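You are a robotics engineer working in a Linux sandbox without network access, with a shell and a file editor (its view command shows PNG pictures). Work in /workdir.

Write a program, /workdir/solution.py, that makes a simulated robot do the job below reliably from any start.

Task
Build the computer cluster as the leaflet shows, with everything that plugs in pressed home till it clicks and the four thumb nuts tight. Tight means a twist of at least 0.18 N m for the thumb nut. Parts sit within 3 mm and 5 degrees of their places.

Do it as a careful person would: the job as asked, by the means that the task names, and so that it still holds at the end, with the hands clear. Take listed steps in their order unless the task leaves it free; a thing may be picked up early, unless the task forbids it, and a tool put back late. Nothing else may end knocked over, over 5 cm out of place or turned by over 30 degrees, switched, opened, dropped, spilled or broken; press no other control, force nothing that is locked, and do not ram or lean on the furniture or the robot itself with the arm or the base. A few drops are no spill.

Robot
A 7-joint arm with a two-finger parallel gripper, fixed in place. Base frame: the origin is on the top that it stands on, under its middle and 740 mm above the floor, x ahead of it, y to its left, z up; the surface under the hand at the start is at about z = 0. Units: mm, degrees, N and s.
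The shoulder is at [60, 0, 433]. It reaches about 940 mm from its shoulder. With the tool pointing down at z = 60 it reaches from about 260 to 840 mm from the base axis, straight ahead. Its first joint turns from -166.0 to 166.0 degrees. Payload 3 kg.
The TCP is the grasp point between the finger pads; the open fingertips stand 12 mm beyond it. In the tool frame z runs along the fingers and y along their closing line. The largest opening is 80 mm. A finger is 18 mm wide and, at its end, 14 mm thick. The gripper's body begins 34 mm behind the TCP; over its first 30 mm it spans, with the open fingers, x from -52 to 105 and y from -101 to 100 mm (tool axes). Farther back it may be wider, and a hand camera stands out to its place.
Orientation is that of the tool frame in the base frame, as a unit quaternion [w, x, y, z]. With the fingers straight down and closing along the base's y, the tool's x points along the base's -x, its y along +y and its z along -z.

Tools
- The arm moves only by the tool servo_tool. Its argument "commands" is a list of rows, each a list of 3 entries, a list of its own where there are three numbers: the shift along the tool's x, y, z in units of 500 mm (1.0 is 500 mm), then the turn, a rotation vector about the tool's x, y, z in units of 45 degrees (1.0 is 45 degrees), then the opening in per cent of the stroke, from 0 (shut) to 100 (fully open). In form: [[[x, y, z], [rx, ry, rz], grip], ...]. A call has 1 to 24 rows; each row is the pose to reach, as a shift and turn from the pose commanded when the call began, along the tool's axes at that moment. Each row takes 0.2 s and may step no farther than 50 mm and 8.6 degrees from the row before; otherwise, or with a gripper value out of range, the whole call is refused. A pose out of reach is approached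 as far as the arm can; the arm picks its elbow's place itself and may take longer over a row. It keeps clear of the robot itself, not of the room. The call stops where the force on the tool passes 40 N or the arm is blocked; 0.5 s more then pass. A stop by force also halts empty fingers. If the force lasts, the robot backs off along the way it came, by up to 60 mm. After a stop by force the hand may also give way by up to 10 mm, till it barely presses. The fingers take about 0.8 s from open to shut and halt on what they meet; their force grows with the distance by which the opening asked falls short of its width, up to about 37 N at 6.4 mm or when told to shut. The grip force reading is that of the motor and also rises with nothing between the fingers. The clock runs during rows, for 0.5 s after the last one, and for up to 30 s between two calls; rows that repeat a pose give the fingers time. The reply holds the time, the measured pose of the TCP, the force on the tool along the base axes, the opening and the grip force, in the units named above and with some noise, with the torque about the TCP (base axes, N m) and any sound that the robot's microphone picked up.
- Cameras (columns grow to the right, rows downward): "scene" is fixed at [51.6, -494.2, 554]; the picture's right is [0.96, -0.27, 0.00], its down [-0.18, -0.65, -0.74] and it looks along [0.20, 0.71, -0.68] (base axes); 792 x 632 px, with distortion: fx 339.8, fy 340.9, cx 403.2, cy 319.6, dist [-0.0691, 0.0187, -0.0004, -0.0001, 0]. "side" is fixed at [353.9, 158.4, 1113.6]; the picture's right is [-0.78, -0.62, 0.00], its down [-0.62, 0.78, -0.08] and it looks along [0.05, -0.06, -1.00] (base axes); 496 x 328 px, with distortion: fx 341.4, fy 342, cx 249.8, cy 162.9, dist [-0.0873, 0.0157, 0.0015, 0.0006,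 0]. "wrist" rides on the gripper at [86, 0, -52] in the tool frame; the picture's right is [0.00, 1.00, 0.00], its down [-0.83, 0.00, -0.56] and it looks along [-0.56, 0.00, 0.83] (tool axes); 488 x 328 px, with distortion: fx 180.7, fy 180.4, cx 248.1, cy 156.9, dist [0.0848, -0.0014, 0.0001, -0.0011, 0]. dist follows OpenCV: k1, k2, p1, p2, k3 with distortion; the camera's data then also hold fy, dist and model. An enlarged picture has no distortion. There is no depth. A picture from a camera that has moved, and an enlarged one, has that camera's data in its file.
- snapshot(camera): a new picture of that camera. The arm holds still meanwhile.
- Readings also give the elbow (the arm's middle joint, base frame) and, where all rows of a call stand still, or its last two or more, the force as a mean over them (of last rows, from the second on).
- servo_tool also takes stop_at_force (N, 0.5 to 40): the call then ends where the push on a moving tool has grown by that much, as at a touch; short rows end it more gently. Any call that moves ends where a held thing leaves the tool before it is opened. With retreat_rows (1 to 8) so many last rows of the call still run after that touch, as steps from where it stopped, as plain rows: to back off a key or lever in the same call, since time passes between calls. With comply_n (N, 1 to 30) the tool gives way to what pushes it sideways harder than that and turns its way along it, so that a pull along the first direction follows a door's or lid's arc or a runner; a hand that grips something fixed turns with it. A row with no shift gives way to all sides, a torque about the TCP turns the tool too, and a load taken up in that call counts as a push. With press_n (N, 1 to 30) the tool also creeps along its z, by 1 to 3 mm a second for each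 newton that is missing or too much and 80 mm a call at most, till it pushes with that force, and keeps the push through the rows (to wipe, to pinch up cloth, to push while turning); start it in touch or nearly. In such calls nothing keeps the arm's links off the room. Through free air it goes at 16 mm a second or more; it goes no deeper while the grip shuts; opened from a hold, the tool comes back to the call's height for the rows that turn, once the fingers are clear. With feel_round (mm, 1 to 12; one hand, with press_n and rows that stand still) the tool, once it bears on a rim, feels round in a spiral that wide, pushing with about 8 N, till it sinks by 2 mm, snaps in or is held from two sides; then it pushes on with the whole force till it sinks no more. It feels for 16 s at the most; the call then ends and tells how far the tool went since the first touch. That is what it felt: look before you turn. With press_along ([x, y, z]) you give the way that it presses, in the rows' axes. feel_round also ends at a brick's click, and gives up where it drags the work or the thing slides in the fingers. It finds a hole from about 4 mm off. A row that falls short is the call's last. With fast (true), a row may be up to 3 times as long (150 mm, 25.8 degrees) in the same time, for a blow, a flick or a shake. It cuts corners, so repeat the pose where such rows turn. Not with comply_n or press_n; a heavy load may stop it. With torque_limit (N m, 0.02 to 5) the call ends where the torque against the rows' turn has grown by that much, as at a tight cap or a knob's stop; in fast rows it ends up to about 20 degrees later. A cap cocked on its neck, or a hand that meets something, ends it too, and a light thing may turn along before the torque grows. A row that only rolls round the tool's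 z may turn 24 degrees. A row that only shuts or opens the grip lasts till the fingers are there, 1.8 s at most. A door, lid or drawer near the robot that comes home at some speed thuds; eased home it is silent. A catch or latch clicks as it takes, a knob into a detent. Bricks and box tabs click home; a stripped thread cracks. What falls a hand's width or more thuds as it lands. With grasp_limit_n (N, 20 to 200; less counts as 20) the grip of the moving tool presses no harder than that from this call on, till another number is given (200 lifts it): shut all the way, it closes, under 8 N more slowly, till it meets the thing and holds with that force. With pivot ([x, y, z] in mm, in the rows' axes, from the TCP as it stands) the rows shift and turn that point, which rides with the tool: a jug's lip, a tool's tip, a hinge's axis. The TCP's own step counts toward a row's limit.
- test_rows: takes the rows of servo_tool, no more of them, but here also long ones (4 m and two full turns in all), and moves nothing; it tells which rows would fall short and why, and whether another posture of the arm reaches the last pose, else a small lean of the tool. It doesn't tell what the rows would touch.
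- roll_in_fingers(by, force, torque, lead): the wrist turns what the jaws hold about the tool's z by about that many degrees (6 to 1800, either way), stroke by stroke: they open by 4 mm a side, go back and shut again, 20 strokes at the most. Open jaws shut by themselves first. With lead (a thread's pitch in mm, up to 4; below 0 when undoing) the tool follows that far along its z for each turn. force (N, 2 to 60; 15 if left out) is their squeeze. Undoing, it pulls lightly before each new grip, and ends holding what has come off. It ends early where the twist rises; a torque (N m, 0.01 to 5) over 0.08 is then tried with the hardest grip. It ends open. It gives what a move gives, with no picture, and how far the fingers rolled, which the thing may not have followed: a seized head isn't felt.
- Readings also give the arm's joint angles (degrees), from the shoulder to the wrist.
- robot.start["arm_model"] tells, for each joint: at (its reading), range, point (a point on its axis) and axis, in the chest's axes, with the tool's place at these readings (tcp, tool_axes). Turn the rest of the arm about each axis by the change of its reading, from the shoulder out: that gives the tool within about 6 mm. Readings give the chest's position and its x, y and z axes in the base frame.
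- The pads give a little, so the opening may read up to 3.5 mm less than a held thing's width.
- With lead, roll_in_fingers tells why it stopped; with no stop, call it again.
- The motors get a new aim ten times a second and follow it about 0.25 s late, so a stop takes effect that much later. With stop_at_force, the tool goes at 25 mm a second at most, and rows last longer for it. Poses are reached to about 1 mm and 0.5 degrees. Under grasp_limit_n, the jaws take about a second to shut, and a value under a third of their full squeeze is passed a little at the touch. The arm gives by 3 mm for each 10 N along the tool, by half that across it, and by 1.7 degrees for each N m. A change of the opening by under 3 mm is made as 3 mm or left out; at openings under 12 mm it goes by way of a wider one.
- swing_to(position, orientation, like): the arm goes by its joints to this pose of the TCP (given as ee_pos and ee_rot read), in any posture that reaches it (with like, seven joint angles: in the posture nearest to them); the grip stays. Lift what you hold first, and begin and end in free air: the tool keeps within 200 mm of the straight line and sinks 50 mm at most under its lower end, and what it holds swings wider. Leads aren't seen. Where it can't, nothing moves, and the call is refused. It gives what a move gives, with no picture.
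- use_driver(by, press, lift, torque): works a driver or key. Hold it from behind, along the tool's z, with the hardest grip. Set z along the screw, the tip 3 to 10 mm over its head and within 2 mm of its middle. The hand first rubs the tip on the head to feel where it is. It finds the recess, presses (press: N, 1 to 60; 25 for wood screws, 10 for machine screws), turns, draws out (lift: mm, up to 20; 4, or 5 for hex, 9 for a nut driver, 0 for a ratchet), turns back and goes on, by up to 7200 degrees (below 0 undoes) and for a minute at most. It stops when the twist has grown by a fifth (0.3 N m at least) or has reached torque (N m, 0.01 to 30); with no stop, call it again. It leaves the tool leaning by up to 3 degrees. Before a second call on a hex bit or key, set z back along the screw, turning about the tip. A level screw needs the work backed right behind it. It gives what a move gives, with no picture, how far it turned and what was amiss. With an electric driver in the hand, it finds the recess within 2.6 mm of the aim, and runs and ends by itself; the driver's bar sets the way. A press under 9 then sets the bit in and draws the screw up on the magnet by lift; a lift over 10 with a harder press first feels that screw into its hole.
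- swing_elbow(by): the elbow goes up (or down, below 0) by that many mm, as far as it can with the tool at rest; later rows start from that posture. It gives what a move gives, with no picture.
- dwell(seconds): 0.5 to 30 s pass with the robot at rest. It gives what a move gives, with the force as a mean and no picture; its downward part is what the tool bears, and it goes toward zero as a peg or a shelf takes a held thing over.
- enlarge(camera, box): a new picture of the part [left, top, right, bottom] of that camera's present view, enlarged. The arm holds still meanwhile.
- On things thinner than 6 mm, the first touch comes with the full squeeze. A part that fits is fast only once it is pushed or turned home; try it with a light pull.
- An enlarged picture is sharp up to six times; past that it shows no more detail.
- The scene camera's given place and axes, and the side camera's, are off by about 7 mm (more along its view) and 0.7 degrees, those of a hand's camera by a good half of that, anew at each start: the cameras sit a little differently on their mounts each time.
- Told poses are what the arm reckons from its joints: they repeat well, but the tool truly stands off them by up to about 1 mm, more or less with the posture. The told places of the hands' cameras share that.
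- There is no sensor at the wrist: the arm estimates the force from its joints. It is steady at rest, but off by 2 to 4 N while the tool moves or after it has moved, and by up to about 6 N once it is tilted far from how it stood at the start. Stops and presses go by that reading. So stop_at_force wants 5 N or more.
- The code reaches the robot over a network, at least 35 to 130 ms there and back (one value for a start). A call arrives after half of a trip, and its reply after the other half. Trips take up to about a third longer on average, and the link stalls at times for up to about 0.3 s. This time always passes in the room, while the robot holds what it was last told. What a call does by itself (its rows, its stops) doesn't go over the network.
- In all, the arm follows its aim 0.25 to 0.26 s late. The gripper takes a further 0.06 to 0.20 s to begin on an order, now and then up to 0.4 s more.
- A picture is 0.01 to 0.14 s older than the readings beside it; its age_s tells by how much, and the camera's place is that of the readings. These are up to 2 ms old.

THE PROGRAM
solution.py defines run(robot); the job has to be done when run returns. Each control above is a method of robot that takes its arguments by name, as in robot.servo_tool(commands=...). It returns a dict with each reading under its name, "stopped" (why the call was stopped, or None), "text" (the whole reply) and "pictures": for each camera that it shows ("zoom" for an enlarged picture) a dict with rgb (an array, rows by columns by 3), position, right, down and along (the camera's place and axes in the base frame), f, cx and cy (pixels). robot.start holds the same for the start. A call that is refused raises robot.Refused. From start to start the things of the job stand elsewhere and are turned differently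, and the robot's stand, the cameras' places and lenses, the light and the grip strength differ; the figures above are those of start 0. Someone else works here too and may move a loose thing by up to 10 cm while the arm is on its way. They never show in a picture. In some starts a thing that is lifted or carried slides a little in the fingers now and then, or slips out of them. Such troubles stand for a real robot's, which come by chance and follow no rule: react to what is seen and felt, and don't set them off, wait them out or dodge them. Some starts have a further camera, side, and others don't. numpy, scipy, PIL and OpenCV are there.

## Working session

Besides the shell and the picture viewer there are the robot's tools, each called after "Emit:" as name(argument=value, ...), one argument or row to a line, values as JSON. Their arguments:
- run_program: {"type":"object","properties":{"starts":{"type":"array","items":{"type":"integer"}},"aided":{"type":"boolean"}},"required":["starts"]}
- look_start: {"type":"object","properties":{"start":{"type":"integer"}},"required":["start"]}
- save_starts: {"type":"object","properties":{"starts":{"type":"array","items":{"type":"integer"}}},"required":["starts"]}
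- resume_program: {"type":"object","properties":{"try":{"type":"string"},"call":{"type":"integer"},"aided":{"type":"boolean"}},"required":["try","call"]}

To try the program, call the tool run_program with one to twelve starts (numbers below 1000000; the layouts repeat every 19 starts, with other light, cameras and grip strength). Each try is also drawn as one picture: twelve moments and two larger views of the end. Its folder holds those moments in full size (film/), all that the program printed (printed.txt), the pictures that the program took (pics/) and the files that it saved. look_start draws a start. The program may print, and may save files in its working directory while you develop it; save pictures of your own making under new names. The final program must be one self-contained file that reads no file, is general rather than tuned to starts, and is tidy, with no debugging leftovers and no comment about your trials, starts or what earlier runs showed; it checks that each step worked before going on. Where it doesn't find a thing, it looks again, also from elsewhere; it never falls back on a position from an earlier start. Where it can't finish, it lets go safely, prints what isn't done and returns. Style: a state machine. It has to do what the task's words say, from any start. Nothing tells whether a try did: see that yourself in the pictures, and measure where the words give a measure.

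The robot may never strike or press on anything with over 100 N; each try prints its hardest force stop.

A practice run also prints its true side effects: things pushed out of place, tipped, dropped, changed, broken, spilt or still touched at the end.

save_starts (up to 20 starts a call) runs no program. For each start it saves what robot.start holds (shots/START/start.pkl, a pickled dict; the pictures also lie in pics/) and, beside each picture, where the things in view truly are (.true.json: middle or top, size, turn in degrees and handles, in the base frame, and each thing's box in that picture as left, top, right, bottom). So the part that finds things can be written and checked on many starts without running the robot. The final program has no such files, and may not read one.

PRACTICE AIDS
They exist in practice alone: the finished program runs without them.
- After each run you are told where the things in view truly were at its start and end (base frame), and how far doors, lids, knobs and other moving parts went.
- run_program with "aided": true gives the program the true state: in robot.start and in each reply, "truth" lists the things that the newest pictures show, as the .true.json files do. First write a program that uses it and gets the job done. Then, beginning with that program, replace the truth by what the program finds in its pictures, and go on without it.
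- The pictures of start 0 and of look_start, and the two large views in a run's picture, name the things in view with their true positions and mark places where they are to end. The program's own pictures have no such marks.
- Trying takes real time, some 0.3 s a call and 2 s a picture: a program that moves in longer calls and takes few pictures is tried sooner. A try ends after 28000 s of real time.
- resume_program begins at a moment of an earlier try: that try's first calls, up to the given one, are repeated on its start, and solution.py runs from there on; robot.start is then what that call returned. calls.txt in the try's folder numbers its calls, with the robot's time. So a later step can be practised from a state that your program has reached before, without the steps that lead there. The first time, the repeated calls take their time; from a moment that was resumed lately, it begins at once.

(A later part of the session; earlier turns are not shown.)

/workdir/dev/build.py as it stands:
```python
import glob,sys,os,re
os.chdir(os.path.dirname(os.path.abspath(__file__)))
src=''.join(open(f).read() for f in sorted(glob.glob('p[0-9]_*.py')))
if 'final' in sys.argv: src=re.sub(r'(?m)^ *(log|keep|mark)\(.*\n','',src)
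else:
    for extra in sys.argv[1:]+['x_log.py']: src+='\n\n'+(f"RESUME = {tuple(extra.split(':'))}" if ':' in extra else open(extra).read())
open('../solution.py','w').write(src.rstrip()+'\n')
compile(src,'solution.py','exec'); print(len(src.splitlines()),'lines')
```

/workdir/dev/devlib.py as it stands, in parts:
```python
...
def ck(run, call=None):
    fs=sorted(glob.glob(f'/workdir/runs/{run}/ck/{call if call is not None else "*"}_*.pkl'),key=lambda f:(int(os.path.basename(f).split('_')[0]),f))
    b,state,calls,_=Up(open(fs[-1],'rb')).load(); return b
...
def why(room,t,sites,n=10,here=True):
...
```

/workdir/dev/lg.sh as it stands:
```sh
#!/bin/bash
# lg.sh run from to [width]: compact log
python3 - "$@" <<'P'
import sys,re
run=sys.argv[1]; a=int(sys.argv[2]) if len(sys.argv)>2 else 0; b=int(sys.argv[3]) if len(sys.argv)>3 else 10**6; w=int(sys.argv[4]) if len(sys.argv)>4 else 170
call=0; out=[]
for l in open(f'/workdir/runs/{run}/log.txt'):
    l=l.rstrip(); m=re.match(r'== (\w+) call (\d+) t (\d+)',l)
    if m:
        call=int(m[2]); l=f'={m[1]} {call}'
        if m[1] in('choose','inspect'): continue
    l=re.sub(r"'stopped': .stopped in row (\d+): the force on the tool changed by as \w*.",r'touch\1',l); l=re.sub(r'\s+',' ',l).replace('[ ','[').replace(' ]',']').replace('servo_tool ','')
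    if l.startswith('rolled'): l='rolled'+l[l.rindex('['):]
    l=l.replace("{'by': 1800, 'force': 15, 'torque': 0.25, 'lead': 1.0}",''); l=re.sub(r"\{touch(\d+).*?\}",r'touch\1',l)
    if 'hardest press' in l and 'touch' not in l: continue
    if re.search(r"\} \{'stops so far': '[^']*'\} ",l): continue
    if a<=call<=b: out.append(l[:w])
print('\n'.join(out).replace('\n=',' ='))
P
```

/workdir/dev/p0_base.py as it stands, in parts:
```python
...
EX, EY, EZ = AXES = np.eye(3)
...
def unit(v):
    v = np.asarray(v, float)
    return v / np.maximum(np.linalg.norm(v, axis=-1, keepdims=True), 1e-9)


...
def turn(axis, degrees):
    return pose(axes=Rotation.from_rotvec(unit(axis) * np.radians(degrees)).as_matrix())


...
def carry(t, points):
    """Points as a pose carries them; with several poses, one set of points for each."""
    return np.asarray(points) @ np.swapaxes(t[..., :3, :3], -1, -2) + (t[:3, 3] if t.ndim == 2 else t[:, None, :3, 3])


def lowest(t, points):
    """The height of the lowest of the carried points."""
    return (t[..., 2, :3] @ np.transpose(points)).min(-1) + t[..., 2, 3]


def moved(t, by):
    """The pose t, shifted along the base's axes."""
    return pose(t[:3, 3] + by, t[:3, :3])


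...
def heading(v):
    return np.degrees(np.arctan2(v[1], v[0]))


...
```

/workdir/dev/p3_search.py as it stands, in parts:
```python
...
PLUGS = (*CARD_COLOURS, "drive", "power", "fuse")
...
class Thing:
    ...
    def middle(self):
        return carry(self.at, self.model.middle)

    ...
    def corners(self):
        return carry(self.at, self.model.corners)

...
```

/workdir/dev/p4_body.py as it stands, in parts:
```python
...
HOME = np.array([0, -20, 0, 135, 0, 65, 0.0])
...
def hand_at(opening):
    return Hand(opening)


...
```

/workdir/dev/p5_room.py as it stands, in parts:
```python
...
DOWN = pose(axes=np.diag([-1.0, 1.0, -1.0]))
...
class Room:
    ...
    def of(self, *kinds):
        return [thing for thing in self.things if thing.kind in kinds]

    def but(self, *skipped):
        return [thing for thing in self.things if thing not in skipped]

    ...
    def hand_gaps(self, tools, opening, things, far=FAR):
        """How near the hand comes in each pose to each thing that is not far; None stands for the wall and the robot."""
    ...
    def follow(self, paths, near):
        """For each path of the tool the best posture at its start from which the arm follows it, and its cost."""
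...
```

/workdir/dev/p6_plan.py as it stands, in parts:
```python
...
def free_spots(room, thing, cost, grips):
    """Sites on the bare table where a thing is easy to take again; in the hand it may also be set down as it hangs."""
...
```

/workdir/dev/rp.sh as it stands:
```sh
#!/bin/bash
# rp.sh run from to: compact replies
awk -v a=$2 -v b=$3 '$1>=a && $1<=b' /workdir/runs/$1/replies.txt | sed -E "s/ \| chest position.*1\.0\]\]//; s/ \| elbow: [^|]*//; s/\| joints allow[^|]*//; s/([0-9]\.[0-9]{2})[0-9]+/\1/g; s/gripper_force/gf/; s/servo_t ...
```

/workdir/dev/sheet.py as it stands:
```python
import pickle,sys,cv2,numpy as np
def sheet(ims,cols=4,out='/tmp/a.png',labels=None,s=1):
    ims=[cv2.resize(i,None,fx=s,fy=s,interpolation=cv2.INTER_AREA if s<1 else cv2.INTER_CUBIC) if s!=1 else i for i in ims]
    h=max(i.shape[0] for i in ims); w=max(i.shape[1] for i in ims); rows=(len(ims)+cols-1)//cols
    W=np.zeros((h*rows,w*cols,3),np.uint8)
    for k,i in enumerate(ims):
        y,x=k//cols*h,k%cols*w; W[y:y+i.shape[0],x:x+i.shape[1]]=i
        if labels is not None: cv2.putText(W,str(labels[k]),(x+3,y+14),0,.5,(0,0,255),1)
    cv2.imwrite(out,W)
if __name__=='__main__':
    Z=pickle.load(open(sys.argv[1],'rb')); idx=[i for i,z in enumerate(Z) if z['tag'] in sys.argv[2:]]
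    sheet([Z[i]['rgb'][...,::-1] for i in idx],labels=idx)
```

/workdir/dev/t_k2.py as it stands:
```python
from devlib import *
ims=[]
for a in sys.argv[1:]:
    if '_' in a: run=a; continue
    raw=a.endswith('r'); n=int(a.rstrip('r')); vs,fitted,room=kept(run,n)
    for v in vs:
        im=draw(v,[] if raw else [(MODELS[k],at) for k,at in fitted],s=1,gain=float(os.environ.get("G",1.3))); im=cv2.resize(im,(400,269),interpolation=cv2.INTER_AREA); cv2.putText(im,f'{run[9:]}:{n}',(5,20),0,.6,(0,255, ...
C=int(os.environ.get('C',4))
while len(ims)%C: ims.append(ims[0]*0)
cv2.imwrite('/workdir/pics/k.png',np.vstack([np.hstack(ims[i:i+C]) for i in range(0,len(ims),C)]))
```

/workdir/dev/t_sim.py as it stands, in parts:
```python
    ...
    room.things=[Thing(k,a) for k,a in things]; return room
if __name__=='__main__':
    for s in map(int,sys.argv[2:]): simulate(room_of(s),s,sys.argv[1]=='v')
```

```bash
cd /workdir/dev; cat > z.py <<'E'
from devlib import *
def topview(room,c,R=260,S=600):
    s=S/(2*R); im=np.full((S,S,3),255,'u1'); P=lambda p:np.c_[S/2+(p[:,0]-c[0])*s,S/2-(p[:,1]-c[1])*s].astype(np.int32)
    for t in room.things:
        for so in t.model.solids:
            if so.hard: cv2.polylines(im,[cv2.convexHull(P(carry(t.at,so.corners)))],True,(0,0,0),1)
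        cv2.putText(im,t.kind,tuple(P(t.middle[None])[0]),0,.45,(0,0,255),1)
        if t.kind in PLUGS: cv2.arrowedLine(im,tuple(P(t.middle[None])[0]),tuple(P(carry(t.at,[[0,0,-20]]))[0]),(255,0,0),1)
    for b,r in zip(room.chain.trunk,room.chain.radii): cv2.circle(im,tuple(P(b[None])[0]),int(r*s),(0,160,0),1)
    return im
if __name__=='__main__':
  ims=[]
  for run,kind,p in(('024_start32','blue',(185,90)),('024_start21','drive',(131,229))):
    b=ck(run); r=b.room; t=min(r.of(kind),key=lambda t:np.linalg.norm(t.middle[:2]-p)); print(t.middle,t.at[:3,2],t.moves,len(t.failed))
    ims.append(topview(r,t.middle))
    why(r,t,free_spots(r,t,0,None),6)
  cv2.imwrite('/workdir/pics/k.png',np.hstack(ims))
E
cp z.py topv.py; python3 z.py | cut -c1-200; python3 t_k2.py 024_start32 66 024_start21 145; mv /workdir/pics/k.png /workdir/pics/k2.png; python3 z.py >/dev/null
```

```text
[184.53  89.45   7.91] [-0.97  0.24  0.  ] 0 0
grips 8988 fam 90
grips 8988 fam 90
2.2 w36 [16.  0. 18.] | tilt nan eff inf {None: -17.7, 'stand': -30.4, 'board': 1.5, 'base': -2.6, 'yellow': -10.4} | tilt 0 eff 0.4 {}
2.2 w44 [16.  0. 18.] | tilt nan eff 1.0 {None: -32.4, 'stand': -16.7, 'base': 1.3, 'yellow': -2.4} | tilt 0 eff 0.2 {}
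2.2 w36 [16.  0. 18.] | tilt nan eff 1.0 {None: -16.4, 'stand': -30.4, 'board': 1.5, 'base': -2.6, 'yellow': -10.4} | tilt 0 eff 0.1 {}
2.2 w44 [16.  0. 18.] | tilt nan eff inf {None: -32.4, 'stand': -18.4, 'base': 1.3} | tilt 0 eff 0.2 {}
2.2 w44 [17.  0. 18.] | tilt 5 eff 1.1 {None: -41.1, 'stand': -20.5, 'blue': 2.8} | tilt 5 eff 0.2 {'blue': 2.8}
2.2 w44 [17.  0. 18.] | tilt 5 eff inf {None: -41.1, 'stand': -20.5, 'blue': 2.8} | tilt 5 eff 0.2 {'blue': 2.8}
[130.83 228.29   5.17] [0.47 0.88 0.  ] 0 0
grips 2646 fam 68
grips 2646 fam 68
2.7 w30 [12.  0. 15.] | tilt nan eff inf {None: -10.5, 'stand': -29.7} | tilt nan eff 0.2 {}
2.7 w30 [12.  0. 15.] | tilt nan eff 0.6 {'stand': -29.7} | tilt nan eff 0.2 {}
2.9 w30 [12.  0. 15.] | tilt 5 eff inf {None: -15.0, 'stand': -29.7} | tilt 5 eff 0.2 {}
2.9 w30 [12.  0. 15.] | tilt 5 eff inf {'stand': -29.7} | tilt 5 eff 0.2 {}
2.9 w30 [12.  0. 15.] | tilt 5 eff 0.5 {None: -4.5, 'stand': -23.9} | tilt 5 eff 0.2 {}
2.9 w30 [12.  0. 15.] | tilt 5 eff 0.5 {'stand': -23.9} | tilt 5 eff 0.3 {}/workdir/dev/devlib.py:70: RuntimeWarning: invalid value encountered in arccos
  out+=f' | tilt {np.degrees(np.arccos(-tool[2,2])):.0f} eff {e.effort[p,r]:.1f} '+str({(k.kind if k else None):round(float(v),1) for k,v in gp.items() if v<3})
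/workdir/dev/devlib.py:70: RuntimeWarning: invalid value encountered in arccos
  out+=f' | tilt {np.degrees(np.arccos(-tool[2,2])):.0f} eff {e.effort[p,r]:.1f} '+str({(k.kind if k else None):round(float(v),1) for k,v in gp.items() if v<3})
```

View /workdir/pics/k.png

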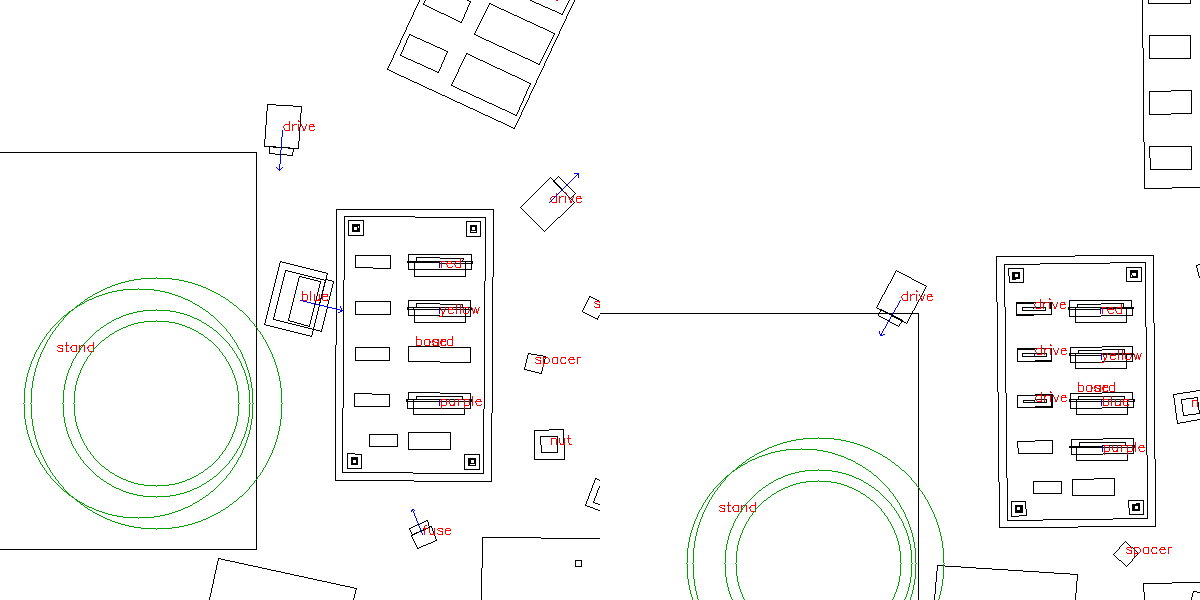

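View /workdir/pics/k2.png

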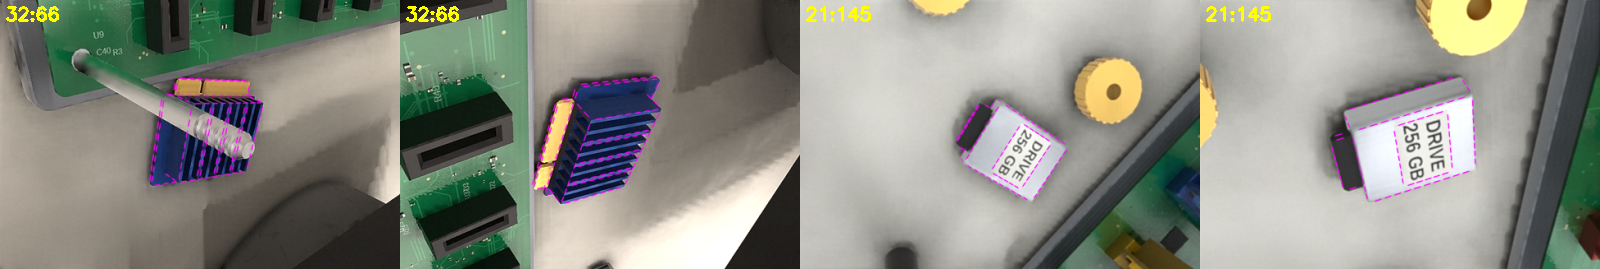

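```bash
cd /workdir/dev; cat > z.py <<'E'
from devlib import *
import warnings; warnings.simplefilter('ignore')
for run,kind,p in(('024_start32','blue',(185,90)),('024_start21','drive',(131,229))):
    b=ck(run); r=b.room; t=min(r.of(kind),key=lambda t:np.linalg.norm(t.middle[:2]-p)); others=r.but(t)
    for label,oth in (('all',others),('no cards',[o for o in others if not(o.site and o.kind in PLUGS)])):
      res=[]
      for lean in (22,32,42,52,62):
        tools=[];meta=[]
        for d in range(0,360,15):
          for roll in range(0,360,15):
            tool=turn(turn(EZ,d)[:3,0],lean)@turn(EZ,roll)@DOWN; tips=carry(tool,hand_at(0.0).corners)
            up=-tool[:2,2]; top=t.middle*[1,1,0]+t.corners[:,2].max()*EZ+np.r_[unit(up)*8,0]
            tools.append(moved(tool,top-tips[tips[:,2]<tips[:,2].min()+1].mean(0))); meta.append((lean,round(heading(up)),roll))
        tools=np.array(tools); tools=tools[ok:=lowest(tools,hand_at(0.).corners)>5]; meta=np.array(meta)[ok]
        G=r.hand_gaps(tools,0.,oth,12); g=np.min([*G.values()],axis=0); k=np.argsort(-g)[:40]
        q,e=r.follow(tools[k][:,None],HOME)
        good=[i for i,x in zip(k,e) if x<np.inf][:1]
        res+=[f"{meta[i]} gap {g[i]:.1f} "+str({(a.kind if a else None):round(float(v[i])) for a,v in G.items() if v[i]<8}) for i in good] or [f'{lean}: none, best gap {g.max():.1f}']
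      print(run,label,*res,sep='\n   ')
E
python3 z.py | cut -c1-160
```

```text
024_start32
   all
   [ 22  45 180] gap -5.8 {None: 4, 'stand': -3, 'base': -4, 'red': -6, 'yellow': -4}
   [ 32   0 225] gap -4.7 {'stand': -2, 'board': -5, 'base': 7, 'red': 3, 'yellow': 2, 'purple': 2}
   [ 42  60 195] gap 2.0 {None: 2, 'board': 2, 'base': 8, 'yellow': 5, 'purple': 7}
   [ 52 -60 180] gap 2.9 {'stand': 6, 'red': 3}
   [62 45 15] gap 1.5 {None: 7, 'board': 5, 'yellow': 2, 'purple': 4}
024_start32
   no cards
   [ 22   0 195] gap 2.3 {'stand': 2, 'base': 4}
   [ 32 -45 180] gap 0.6 {None: 7, 'stand': 6, 'board': 6, 'base': 1}
   [ 42  75 210] gap 3.9 {'stand': 7, 'board': 4}
   [ 52 -60 180] gap 6.3 {'stand': 6}
   [ 62 -60 180] gap 8.6 {}
024_start21
   all
   [22 75 60] gap -1.5 {'stand': -1, 'base': 7, 'drive': 3}
   [32 90 60] gap 3.3 {'stand': 5, 'base': 3}
   [ 42  90 105] gap 7.1 {'stand': 7}
   [52 45 75] gap 5.7 {'stand': 6}
   [62 45 75] gap 6.8 {'stand': 7}
024_start21
   no cards
   [22 60 60] gap 0.1 {'stand': 0, 'base': 3}
   [32 60 45] gap 4.9 {'stand': 5, 'base': 5}
   [ 42  90 105] gap 7.1 {'stand': 7}
   [52 45 75] gap 5.7 {'stand': 6}
   [62 45 75] gap 6.8 {'stand': 7}
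```

```bash
cd /workdir/dev; ./lg.sh 024_start34 1490 1760 150 | grep -vE "travel [0-9]+ [0-9]+$|glance|note|at grip" | sed -E "s/'position[^l]*like/like/" | cut -c1-210 | head -44; grep -E "^PICK|^REPLAN|^FAULT|^DRAG" /workdir/runs/024_start34/log.txt | tail -12 | cut -c1-120
```

```text
=release 1492
opened [-0.86 0.05 -0.3] [-2.1, 2.5, -0.5] =pick 1494
PICK deck 2.5 w14 tcp[0 21 22] -> goal -5° [186. -119. 1.] -5° [375. 46. 78.]
[299] load deck 0.9 [-0. 0. 0.] 13.8
 REFUSED 1512 swing_to {like': [-4.155, 23.829, -26.295, 142.12 =align 1516
 ! 1517 {'stop_at_force': 10} touch1 [-0.3, 0.0, -3.4]
[301] load deck -0.01 [-0. -0. -0.] 13.8 SLID =replan 1519
REPLAN deck 4.8 w14 tcp[0 21 22] -> table -5° [525. 350. 0.] =bring 1519
 ! 1521 swing_to {} {'stopped': 'the force on the tool passed its limit at 40 N (the readings'} [-1.1, 1.5, -2.7]
FAULT the arm did not get through =recover 1521
[302] load deck 0.02 [0. 0. -0.] 13.6 =replan 1523
REPLAN deck 4.5 w14 tcp[0 21 22] -> table -5° [525. 350. 0.] =bring 1523
FAULT the arm did not get through =recover 1524
[303] load deck 0.02 [0. 0. 0.] 13.6 =replan 1526
REPLAN deck 4.7 w14 tcp[0 21 22] -> table -5° [525. 350. 0.] =bring 1526
FAULT the arm did not get through =recover 1527
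[304] load deck 0.0 [-0. 0. -0.] 14.4 =replan 1529
REPLAN deck 4.9 w14 tcp[0 21 22] -> table -5° [525. 350. 0.] =bring 1529
 ! 1532 swing_to {} {'stopped': 'the force on the tool passed its limit at 40 N (the readings'} [0.0, 1.3, -0.7]
FAULT the arm did not get through =recover 1532
[305] load deck 0.01 [-0. -0. 0.] 13.6 =replan 1534
REPLAN deck 1.0 w14 tcp[0 21 22] -> table -5° [525. 350. 0.] =bring 1534
FAULT the arm did not get through =recover 1535
[306] load deck 0.01 [0. 0. -0.] 13.8 =replan 1537
REPLAN deck 0.9 w14 tcp[0 21 22] -> table -5° [525. 350. 0.] =bring 1537
 ! 1538 swing_to {} {'stopped': 'the force on the tool passed its limit at 40 N (the readings'} [-1.9, 1.1, -0.6]
FAULT the arm did not get through =recover 1538
[307] load deck 0.02 [0. -0. 0.] 13.6 =replan 1540
REPLAN deck 0.9 w14 tcp[0 21 22] -> table -5° [525. 350. 0.] =bring 1540
[308] load deck 0.02 [-0. 0. 0.] 13.6 =put_down 1543
 ! 1544 {'stop_at_force': 8} touch1 [0.2, 1.8, 2.7] =release 1544
opened [-6.5 0.62 -58.32] [0.5, 3.8, 0.3]
[309] close deck [526.2 350.89 69.48] 0.0 moved [0.22 90.19] up [0. 0. 1. 57.98] =search_near 1555
[310] hunt [('deck', [661.0, 163.0, 12.0], 0.27), ('deck', [464.0, 211.0, 23.0], 0.08)] =search_table 1576
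hunt [('deck', [385.0, 48.0, 13.0], 0.25), ('deck', [663.0, 164.0, 12.0], 0.12)] =search_table 1665
hunt [('deck', [355.0, 21.0, 11.0], 0.17), ('deck', [-14.0, -81.0, 16.0], 0.16)]
FAULT the arm did not get through
REPLAN deck 4.9 w14 tcp[ 0 21 22] -> table -5° [525. 350.   0.]
FAULT the arm did not get through
REPLAN deck 1.0 w14 tcp[ 0 21 22] -> table -5° [525. 350.   0.]
FAULT the arm did not get through
REPLAN deck 0.9 w14 tcp[ 0 21 22] -> table -5° [525. 350.   0.]
FAULT the arm did not get through
REPLAN deck 0.9 w14 tcp[ 0 21 22] -> table -5° [525. 350.   0.]
PICK nut 2.1 w25 tcp[ 0  0 17] -> table -1° [ 298. -276.    5.] 0° [425. 350.   0.]
PICK nut 2.0 w25 tcp[ 0  0 17] -> table -1° [  80. -390.    1.] 0° [ 125. -500.    0.]
PICK nut 2.4 w25 tcp[-5  0 19] -> table 1° [285. 118.   1.] 0° [550. 300.   0.]
PICK nut 2.1 w25 tcp[-5  0 19] -> table 0° [ 387. -343.    0.] 0° [  25. -400.    0.]
```

```bash
cd /workdir/dev; python3 t_k2.py 024_start34 297 298 299 300 301 302 305 308; ./lg.sh 024_start34 1494 1517 150 | grep -E "glance|note|at grip|travel"; ./rp.sh 024_start34 1505 1518 250 | sed -E "s/torque.*gf/gf/"
```

```text
 travel 15 2
[297] glance deck 0.72 [-0.07 -0.68 -0.36] [-0.06 0.05 -0.]
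at grip [-0.26 0.02 0.11 0.16 -0.01 -0.07]
[298] note deck 0.71 [0.01 -0. 0.02 0.03 0.06 -0.02] 13.8 =lift 1507
[300] note deck 0.7 [0.14 0.05 0.25 0.04 0.08 -0.05] 13.8 =bring 1510
 travel 0 4
1505 {} [0. 0. 0.] time: 1874.0 ee_pos: [200.7, -134.4, 23.0] force: [-1.1, -0.8, 1.8] mean force: [-1.32, 0.15, 0.39] gf: 41.8 q: [-70.9, 41.4, 7.9, 151.6, -138.8, 10.2, -59.1]
1506 {} [0. 0. 0.] time: 1874.8 ee_pos: [200.7, -134.3, 23.0] force: [-2.4, -0.3, 12.0] mean force: [-1.53, 0.93, 1.54] gf: 42.1 q: [-71.0, 41.4, 8.0, 151.6, -139.0, 10.4, -59.0]
1507 enlarge {'camera': 'wrist', 'box': [12, 16, 476, 328]}  1.11 times; it has an f, cx and cy of its own
1508 {} [ -4.33   0.   -49.81] time: 1876.8 ee_pos: [200.8, -134.6, 73.5] force: [-1.1, 1.1, -3.6] gf: 42.6 q: [-64.3, 29.6, 2.2, 157.5, -133.3, 3.2, -62.9]
1509 {} [0. 0. 0.] time: 1877.5 ee_pos: [200.8, -134.7, 73.3] force: [-1.4, 1.0, -3.6] mean force: [-1.31, 1.1, -3.71] gf: 42.4 q: [-64.3, 29.6, 2.2, 157.4, -133.3, 3.2, -62.9]
1510 enlarge {'camera': 'wrist', 'box': [12, 16, 476, 328]}  1.11 times; it has an f, cx and cy of its own
1511 {} [ -6.49  -0.34 -74.72] time: 1880.3 ee_pos: [202.5, -135.2, 152.4] force: [1.6, 0.7, -2.0] gf: 42.4 q: [-9.8, 17.3, -48.1, 162.1, -132.4, -16.4, -57.9]
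1512 swing_to {'like': [-10.70, 37.53, -42.52, 124.80, -138.87, -29.0, -37.06]}  time: 1883.0 ee_pos: [339.6, -297.0, 149.4] force: [-0.6, 3.4, -3.9] gf: 42.3 q: [-10.0, 38.0, -43.4, 124.8, -137.8, -29.5
1513 swing_to {'like': [-7.07, 30.91, -34.84, 133.46, -107.46, -19.79, -59.90]}  time: 1884.5 ee_pos: [445.6, -218.9, 146.7] force: [-0.9, 2.2, -2.6] gf: 42.4 q: [-7.5, 30.8, -34.5, 133.4, -107.8, -19.8, -
1514 swing_to {'like': [-4.15, 23.82, -26.29, 142.12, -77.13, -10.09, -81.70]}  time: 1886.0 ee_pos: [497.7, -155.7, 160.3] force: [-0.1, 2.5, -2.3] gf: 41.9 q: [-4.3, 24.2, -26.5, 140.8, -82.5, -10.3, -
1515 swing_to {'like': [2.39, 10.12, -10.06, 159.45, -15.40, 8.81, -126.34]}  time: 1888.4 ee_pos: [437.0, -43.3, 162.9] force: [0.6, 1.7, -2.4] gf: 42.1 q: [1.5, 10.1, -9.4, 159.5, -16.0, 8.8, -125.9]
1516 swing_to {'like': [10.21, 5.35, -2.67, 164.82, 17.45, 13.40, -144.45]}  time: 1890.0 ee_pos: [393.7, 28.9, 164.9] force: [6.7, -11.5, 1.3] gf: 42.4 q: [11.1, 5.2, -4.2, 165.5, 12.3, 11.0, -140.0]
1517 {'stop_at_force': 10} [-3.47  0.82 26.93] time: 1891.0 ee_pos: [393.8, 29.4, 164.8] force: [-0.3, 0.0, -3.4] gf: 41.7 q: [11.7, 5.2, -4.6, 165.6, 12.1, 10.8, -139.7]| stopped in row 1: the force on t
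1518 {} [0. 0. 0.] time: 1891.7 ee_pos: [393.7, 29.3, 164.9] force: [-0.5, 0.4, -3.1] mean force: [-0.43, 0.37, -3.14] gf: 41.6 q: [11.7, 5.2, -4.7, 165.6, 12.0, 10.8, -139.6]
```

View /workdir/pics/k.png

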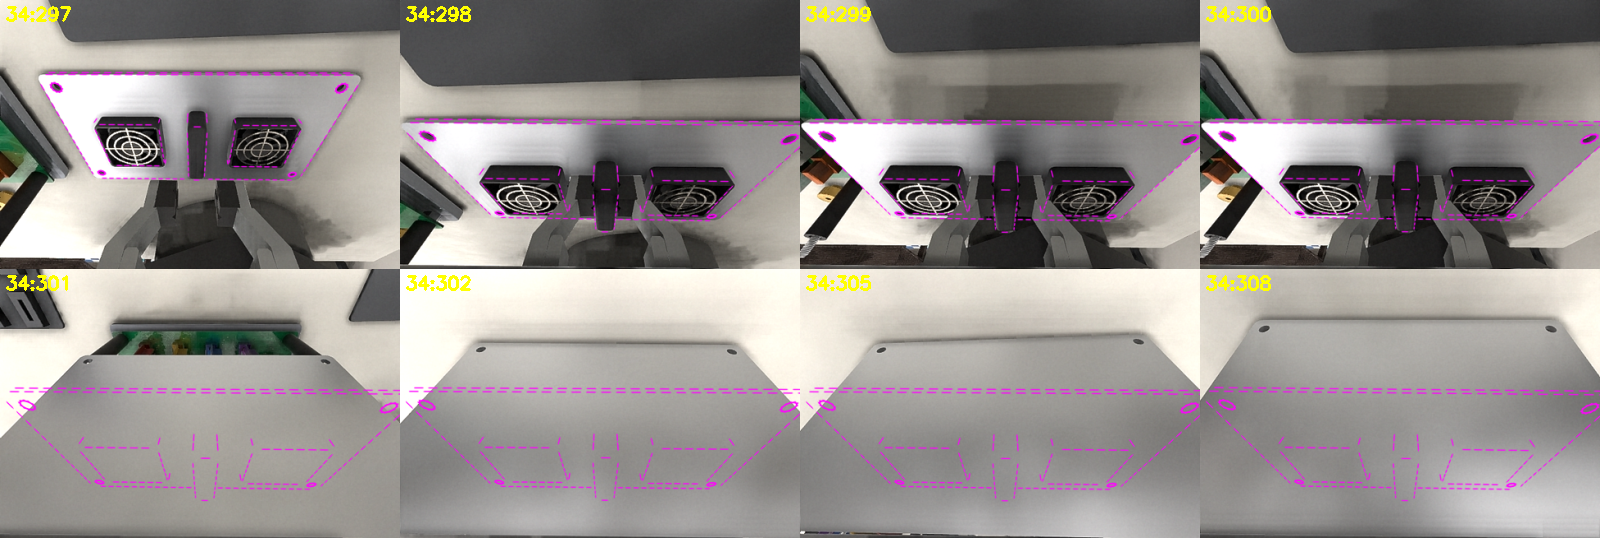

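```bash
cd /workdir/dev; wc -l p*.py x_log.py build.py; nproc; free -g | head -2; cat p0_base.py p1_models.py
```

```text
    99 p0_base.py
   261 p1_models.py
   344 p2_vision.py
   179 p3_search.py
   158 p4_body.py
   230 p5_room.py
   305 p6_plan.py
    92 p7_arm.py
   213 p8_eyes.py
   440 p9_job.py
    63 x_log.py
     8 build.py
  2392 total
2
               total        used        free      shared  buff/cache   available
Mem:               3           0           3           0           0           3
"""Builds the computer cluster of the leaflet with one arm and its wrist camera.

Every thing on the table has a model made of boxes and cylinders. The models are fitted to the
wrist camera's pictures, and grips and paths are planned among them. Plug-in parts that lie flat
are first stood up in their tray's holder and then taken again from above.
Units are mm, degrees and N; a pose is a 4 x 4 matrix.
"""
import itertools
from collections import Counter, namedtuple
from functools import cached_property, lru_cache

import cv2
import numpy as np
from scipy.optimize import least_squares
from scipy.sparse.csgraph import dijkstra
from scipy.spatial import ConvexHull
from scipy.spatial.transform import Rotation

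cv2.setNumThreads(1)
EX, EY, EZ = AXES = np.eye(3)


# ----------------------------------------------------------------------------- poses

def unit(v):
    v = np.asarray(v, float)
    return v / np.maximum(np.linalg.norm(v, axis=-1, keepdims=True), 1e-9)


def pose(place=(0, 0, 0), axes=AXES):
    out = np.eye(4)
    out[:3, :3], out[:3, 3] = axes, place
    return out


def shift(x=0.0, y=0.0, z=0.0):
    return pose((x, y, z))


def turn(axis, degrees):
    return pose(axes=Rotation.from_rotvec(unit(axis) * np.radians(degrees)).as_matrix())


def flat(x, y, z, yaw):
    return shift(x, y, z) @ turn(EZ, yaw)


def inverse(t):
    return np.linalg.inv(t)


def carry(t, points):
    """Points as a pose carries them; with several poses, one set of points for each."""
    return np.asarray(points) @ np.swapaxes(t[..., :3, :3], -1, -2) + (t[:3, 3] if t.ndim == 2 else t[:, None, :3, 3])


def lowest(t, points):
    """The height of the lowest of the carried points."""
    return (t[..., 2, :3] @ np.transpose(points)).min(-1) + t[..., 2, 3]


def moved(t, by):
    """The pose t, shifted along the base's axes."""
    return pose(t[:3, 3] + by, t[:3, :3])


def twist(t):
    """Shift and rotation vector of a pose."""
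    return np.r_[t[:3, 3], Rotation.from_matrix(t[:3, :3]).as_rotvec(degrees=True)]


def untwist(v):
    return pose(v[:3], Rotation.from_rotvec(v[3:], degrees=True).as_matrix())


def apart(a, b):
    """Distance and angle between two poses."""
    v = twist(inverse(a) @ b)
    return np.linalg.norm(v[:3]), np.linalg.norm(v[3:])


def heading(v):
    return np.degrees(np.arctan2(v[1], v[0]))


def angle(a, b):
    return np.degrees(np.arccos(np.clip(np.dot(unit(a), unit(b)), -1, 1)))


def spread(lo, hi, step):
    """The middles of equal cells, no longer than step, from lo to hi."""
    n = max(1, int(np.ceil((hi - lo) / step)))
    return lo + (np.arange(n) + 0.5) * (hi - lo) / n


def lattice(*ranges):
    return np.stack(np.meshgrid(*ranges, indexing="ij"), -1).reshape(-1, len(ranges))


# ----------------------------------------------------------------------------- models

class Solid:
    """A box, or an upright cylinder within that box. One without thickness is a mark on a face."""

    def __init__(self, x, y, z, colour=None, round=False, hard=True, edges=True, corner=1.0, bevel=0.0):
        lo, hi = np.array([r if np.ndim(r) else (r, r) for r in (x, y, z)], float).T
        self.lo, self.hi, self.middle, self.half = lo, hi, (lo + hi) / 2, (hi - lo) / 2
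        self.mark = self.half.min() == 0
        self.colour, self.round, self.corner, self.edges, self.bevel = colour, round, corner + bevel, edges, bevel
        self.hard, self.corners = hard and not self.mark, lattice(*zip(lo, hi))

    def edge_samples(self, step):
        """Rows of point, tangent, the normals of both faces, a cylinder's radius for its outline, and the bevel."""
        rows = []
        if self.round:
            radius = self.half[0]
            for a in spread(0, 2 * np.pi, min(step / radius, 0.6)):
                out = np.array([np.cos(a), np.sin(a), 0])
                for end in ([1] if self.mark else [-1, 1]):
                    point = self.middle + radius * out + end * self.half[2] * EZ
                    rows.append(np.r_[point, np.cross(EZ, out), end * EZ, EZ if self.mark else out, 0, self.bevel])
            if not self.mark:
                for z, side in lattice(spread(self.lo[2] + 1, self.hi[2] - 1, step), [-radius, radius]):
                    rows.append(np.r_[self.middle[:2], z, EZ, 0 * EZ, 0 * EZ, side, 0])
            return rows
        for k in range(3):
            if self.half[k] < self.corner + 0.7:
                continue
            i, j = (k + 1) % 3, (k + 2) % 3
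            for a, b in itertools.product(*([-1, 1] if self.half[n] else [1] for n in (i, j))):
                normals = (a * AXES[i], b * AXES[j])
                if self.mark:
                    normals = (AXES[np.argmin(self.half)],) * 2
                for s in spread(self.corner - self.half[k], self.half[k] - self.corner, step):
                    point = self.middle + a * self.half[i] * AXES[i] + b * self.half[j] * AXES[j] + s * AXES[k]
                    rows.append(np.r_[point, AXES[k], normals[0], normals[1], 0, self.bevel])
        return rows

    def skin_samples(self, step, rim=False):
        """Rows of point and normal all over the surface; with rim, out to the very edges."""
        def ticks(k, step=step):
            if rim:
                return np.linspace(self.lo[k], self.hi[k], int(np.ceil(2 * self.half[k] / step)) + 1)
            return spread(self.lo[k], self.hi[k], min(step, max(self.half[k], 2.5)))

        faces = []
        for k, side in itertools.product(range(3), (-1, 1)):
            if (self.mark and (self.half[k] or side < 0)) or (self.round and k < 2):
                continue
            points = lattice(*([self.middle[k] + side * self.half[k]] if n == k else ticks(n) for n in range(3)))
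            if self.round:
                points = points[np.linalg.norm((points - self.middle)[:, :2], axis=1) < self.half[0]]
            faces.append(np.c_[points, np.tile(side * AXES[k], (len(points), 1))])
        if self.round and not self.mark:
            a, z = lattice(spread(0, 2 * np.pi, min(step / self.half[0], 0.8)), ticks(2)).T
            out = np.c_[np.cos(a), np.sin(a), 0 * a]
            faces.append(np.c_[self.middle[:2] + self.half[0] * out[:, :2], z, out])
        return np.vstack(faces)


def about(middle, size):
    return middle - size / 2, middle + size / 2


def cylinder(x, y, diameter, z, colour=None, **more):
    return Solid(about(x, diameter), about(y, diameter), z, colour, round=True, **more)


def slotted(x, y, block, slot, z, colour, inside=None):
    """A socket or a tray's holder: a block with the mouth of a slot on its top."""
    return [Solid(about(x, block[0]), about(y, block[1]), z, colour),
            Solid(about(x, slot[0]), about(y, slot[1]), z[1], inside)]


class Model:
    """The shape and the colours of one kind of thing."""

    def __init__(self, solids, step):
        self.solids, self.step = solids, step
        hard = [s for s in solids if s.hard]
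        self.middles, self.halves = np.array([s.middle for s in hard]), np.array([s.half for s in hard])
        self.rounds = np.array([s.round for s in hard])
        self.lo, self.hi = (self.middles - self.halves).min(0), (self.middles + self.halves).max(0)
        self.middle, self.radius = (self.lo + self.hi) / 2, np.linalg.norm(self.hi - self.lo) / 2
        self.corners = lattice(*zip(self.lo, self.hi))
        self.colours = sorted({s.colour for s in solids if s.colour})

    def distance(self, points):
        """Signed distance of points, given in the model's frame, from its surface."""
        d = np.abs(points[..., None, :] - self.middles)
        d[..., self.rounds, :2] = np.linalg.norm(d[..., self.rounds, :2], axis=-1, keepdims=True) * [1, 0]
        d -= self.halves
        return (np.linalg.norm(np.maximum(d, 0), axis=-1) + np.minimum(d.max(-1), 0)).min(-1)

    def hides(self, points, eye):
        """Which points lie behind the model as seen from eye; all in the model's frame."""
        ray = eye - points
        slope = 1 / np.where(np.abs(ray) < 1e-6, 1e-6, ray)[:, None]
        start = points[:, None] - self.middles
        a, b = (-self.halves - start) * slope, (self.halves - start) * slope
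        near, far = np.minimum(a, b).max(-1), np.maximum(a, b).min(-1)
        if self.rounds.any():
            s, r = start[:, self.rounds, :2], ray[:, None, :2]
            rr = (r * r).sum(-1) + 1e-9
            mid = -(s * r).sum(-1) / rr
            room = mid ** 2 - ((s * s).sum(-1) - self.halves[self.rounds, 0] ** 2) / rr
            half = np.sqrt(np.abs(room)) * np.sign(room)
            near[:, self.rounds] = np.maximum(near[:, self.rounds], mid - half)
            far[:, self.rounds] = np.minimum(far[:, self.rounds], mid + half)
        return ((np.maximum(near, 0) < far) & (near < 1)).any(1)

    @cached_property
    def edges(self):
        rows = np.array([row for s in self.solids if s.edges for row in s.edge_samples(self.step)])
        return rows[(rows[:, 12] != 0) | (self.distance(rows[:, :3] + 0.1 * (rows[:, 6:9] + rows[:, 9:12])) > 0)]

    def edges_from(self, eye):
        """Points and tangents of the edges, which of them an eye sees, and the points lifted off the surface."""
        points, tangents, one, two, radius, bevel = np.split(self.edges, [3, 6, 9, 12, 13], axis=1)
        sight = unit(eye - points)
        side, first, second = unit(np.cross(tangents, sight)), (one * sight).sum(1), (two * sight).sum(1)
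        lifted = points + side * radius + 0.1 * (one + two + side * np.sign(radius))
        crest = np.where((first * second < 0)[:, None], side * (side * (one + two)).sum(1, keepdims=True), one + two)
        points = points + side * radius + bevel * (unit(crest) - one - two)
        facing = (np.maximum(first, second) > 0.12) | (radius[:, 0] != 0)
        facing &= np.abs((tangents * sight).sum(1)) < 0.97
        facing[facing] = ~self.hides(lifted[facing], eye)
        return points, tangents, facing, lifted

    @cached_property
    def skin(self):
        """Points, normals and colours on the faces that show a known colour."""
        rows, colours = [], []
        for k, solid in enumerate(self.solids):
            if solid.colour:
                own = solid.skin_samples(self.step * 1.4)
                own = own[self.distance(own[:, :3] + 0.1 * own[:, 3:]) > 0]
                for mark in self.solids[k + 1:]:
                    if mark.mark:
                        own = own[(np.abs(own[:, :3] - mark.middle) > mark.half + 0.5).any(1)]
                rows.append(own)
                colours += [solid.colour] * len(own)
        rows = np.vstack(rows)
        return rows[:, :3], rows[:, 3:], np.array(colours)

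    @lru_cache(maxsize=None)
    def look_from(self, direction, most):
        """What shows from a direction: short pieces of edges as starts and ends, and patches as colour, points and weight."""
        def thinned(points, count):
            points = points[np.random.default_rng(0).permutation(len(points))[:int(count) + 2]]
            return np.float32(np.c_[points, np.ones(len(points))].T)

        eye = self.middle + unit(direction) * (300 + 2 * self.radius)
        rims, tangents, shown, _ = self.edges_from(eye)
        points, normals, colours = self.skin
        seen = (normals * unit(eye - points)).sum(1) > 0.25
        seen[seen] = ~self.hides((points + 0.1 * normals)[seen], eye)
        names, counts = np.unique(colours[seen], return_counts=True)
        weights = np.minimum(counts, 12) * np.where(names == "pale", 0.4, 1.0) * counts ** 0.25
        patches = [(name, thinned(points[seen & (colours == name)], 0.6 * most * weight), weight)
                   for name, weight in zip(names, weights / max(weights.sum(), 1))]
        most *= 2 if self.radius > 100 else 1
        return thinned(rims[shown], most), thinned((rims + tangents)[shown], most), patches

    @cached_property
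    def shell(self):
        """Points all over the surface, for clearances."""
        points = np.vstack([s.skin_samples(np.clip(s.half.max() / 4, 3.5, 14), rim=True)[:, :3]
                            for s in self.solids if s.hard])
        return points[self.distance(points) > -0.3].astype(np.float32)


CARD_COLOURS = ("red", "yellow", "blue", "purple")
STUDS = lattice([-101.0, 101.0], [-51.0, 51.0])
BOARD_SEAT, STUD_TOP, BOARD_TOP, SOCKET_TOP, HOLDER_TOP, DECK_TOP = 16.0, 90.0, 1.6, 11.6, 14.0, 3.0
CARD_SOCKETS = {colour: (-72.0 + 40 * k, 22.0) for k, colour in enumerate(CARD_COLOURS)}
DRIVE_SOCKETS = [(x, -36.0) for x, _ in CARD_SOCKETS.values()]
POWER_SOCKET, FUSE_SOCKET = (83.0, 14.0), (83.0, -26.0)
CARD_HOLDERS = [(x, 26.2) for x in (-72.0, -24.0, 24.0, 72.0)]
DRIVE_HOLDERS = [(x, -38.0) for x, _ in CARD_HOLDERS]
POWER_HOLDER, FUSE_HOLDER = (94.0, 24.0), (94.0, -30.0)


def card_model(colour):
    """Like all plug-in parts it stands along z with its tab below z = 0. Its fins face +x."""
    fins = [Solid(12.2, about(y, 1.9), (0, 35.8), colour) for y in (-10.6, 0, 10.6)]
    return Model([Solid((0.75, 12.2), (-22.1, 22.1), (0, 35.8), colour), Solid((-0.75, 0.75), (-28, 28), (0, 42), colour),
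                  Solid((-0.75, 0.75), (-22.3, 22.3), (-7, 0), "brass"),
                  Solid((-3.7, -0.75), (-20, 20), (4, 23), edges=False)] + fins, 5)


def board_model():
    top = (BOARD_TOP, SOCKET_TOP)
    solids = [Solid((-111, 111), (-61, 61), (0, BOARD_TOP), "green", corner=5)]
    solids += [cylinder(x, y, 6.6, BOARD_TOP) for x, y in STUDS]
    for colour, (x, y) in CARD_SOCKETS.items():
        solids += slotted(x, y, (13.2, 54), (3.8, 46.5), top, colour)
    for x, y in DRIVE_SOCKETS:
        solids += slotted(x, y, (10.8, 30), (5.3, 22.4), top, "black")
    solids += slotted(*POWER_SOCKET, (14.2, 36.2), (5.5, 27.5), top, "pale")
    return Model(solids + slotted(*FUSE_SOCKET, (10.2, 24.2), (3.5, 17.7), top, "orange"), 8)


def card_tray_model():
    solids = [Solid((-98.3, 98.3), (-61, 61), (1.5, 3.5), "dark", corner=6)]
    for card, drive in zip(CARD_HOLDERS, DRIVE_HOLDERS):
        solids += slotted(*card, (30, 62), (3.1, 46.8), (3.5, HOLDER_TOP), "dark")
        solids += slotted(*drive, (20, 36), (4.2, 21.7), (3.5, HOLDER_TOP), "dark")
    return Model(solids, 8)


def power_tray_model():
    solids = [Solid((-116.3, 116.3), (-55.2, 55.2), (1.5, 3.5), "dark", corner=6)]
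    solids += slotted(*POWER_HOLDER, (26, 44), (5.4, 27.8), (3.5, HOLDER_TOP), "dark")
    solids += slotted(*FUSE_HOLDER, (14, 26), (2.2, 18), (3.5, HOLDER_TOP), "dark")
    return Model(solids + [cylinder(x, 28, 5.6, (3.5, 17.5)) for x in (-94, -48, -2, 44)], 6)


def base_model():
    solids = [Solid((-117.6, 117.6), (-67.8, 67.8), (0.5, 9.5), "steel", corner=8)]
    for x, y in STUDS:
        solids += [cylinder(x, y, 12.7, (9.5, BOARD_SEAT)), cylinder(x, y, 5.4, (BOARD_SEAT, 76)),
                   cylinder(x, y, 6, (76, 87.7)), cylinder(x, y, 3.5, (87.7, STUD_TOP))]
    return Model(solids, 6)


def deck_model():
    solids = [Solid((-7, 7), (-32, 32), (DECK_TOP, 23), "black", corner=4),
              Solid((-111, 111), (-61, 61), (0, DECK_TOP), "pale", corner=6)]
    solids += [Solid(about(x, 50), (-25, 25), (DECK_TOP, 13), "grille", corner=4) for x in (-54.5, 54.5)]
    return Model(solids + [cylinder(x, y, 6.6, DECK_TOP) for x, y in STUDS], 8)


def leaflet_model():
    """An A3 sheet; y runs up from the middle of its lower edge."""
    cells = [Solid((x, x + 101), (93, 268), 0, corner=3) for x in (-202, -101, 0, 101)]
    drawings = [Solid(about(x, 46), about(y, 16), 0, "green", edges=False) for x, y in ((-48, 222), (52, 208), (153, 208))]
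    prop = [Solid((-190, 190), (0.65 * depth, 297 - 1.55 * depth), (-depth, -2), edges=False) for depth in (40, 80, 120)]
    return Model([Solid((-210, 210), (0, 297), (-2, 0)), *prop, Solid((-202, 202), (8, 181), 0), *cells, *drawings,
                  Solid((39, 158), (13, 84), 0), *(cylinder(x, y, 10, 0, "brass") for x, y in lattice([47, 150], [20, 77]))], 12)


MODELS = {
    **{colour: card_model(colour) for colour in CARD_COLOURS},
    "drive": Model([Solid((-5.1, 5.1), (-14.8, 14.8), (0, 36.1), "pale", bevel=0.8),
                    Solid((-1.1, 1.1), (-10.2, 10.2), (-6, 0), "black", bevel=0.4), Solid(5.1, (-12.05, 12.05), (12.1, 28.2)),
                    Solid(5.1, (-10, 10), (14.5, 25.5), "print", edges=False)], 3.5),
    "power": Model([Solid((-10, 10), (-19, 19), (0, 26.5), "pale", bevel=1.2),
                    *(Solid((-1.6, 1.6), y, (-5.7, 0), "black", bevel=0.3) for y in ((-13.4, 3.8), (6.6, 13.4))),
                    Solid((-5, 5), (4, 14), 26.5, "green"), Solid(10, (-12, 12), (7, 19), "print", edges=False)], 3.5),
    "fuse": Model([Solid((-3.4, 3.4), (-9.2, 9.2), (0, 13), "orange"), Solid((-0.5, 0.5), (-8.2, 8.2), (-6, 0), "pale")], 2),
    "spacer": Model([cylinder(0, 0, 15, (0, 60), "black")], 3),
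    "nut": Model([cylinder(0, 0, 25.4, (5, 16), "brass"), cylinder(0, 0, 14, (0, 5), edges=False),
                  cylinder(0, 0, 6.4, 16)], 4),
    "board": board_model(), "deck": deck_model(), "base": base_model(),
    "card tray": card_tray_model(), "power tray": power_tray_model(), "leaflet": leaflet_model(),
    "stand": Model([Solid((-180, 147), (-127, 217), (68, 100)), Solid((-200, -180), (-127, 217), (100, 900))], 12),
}
```

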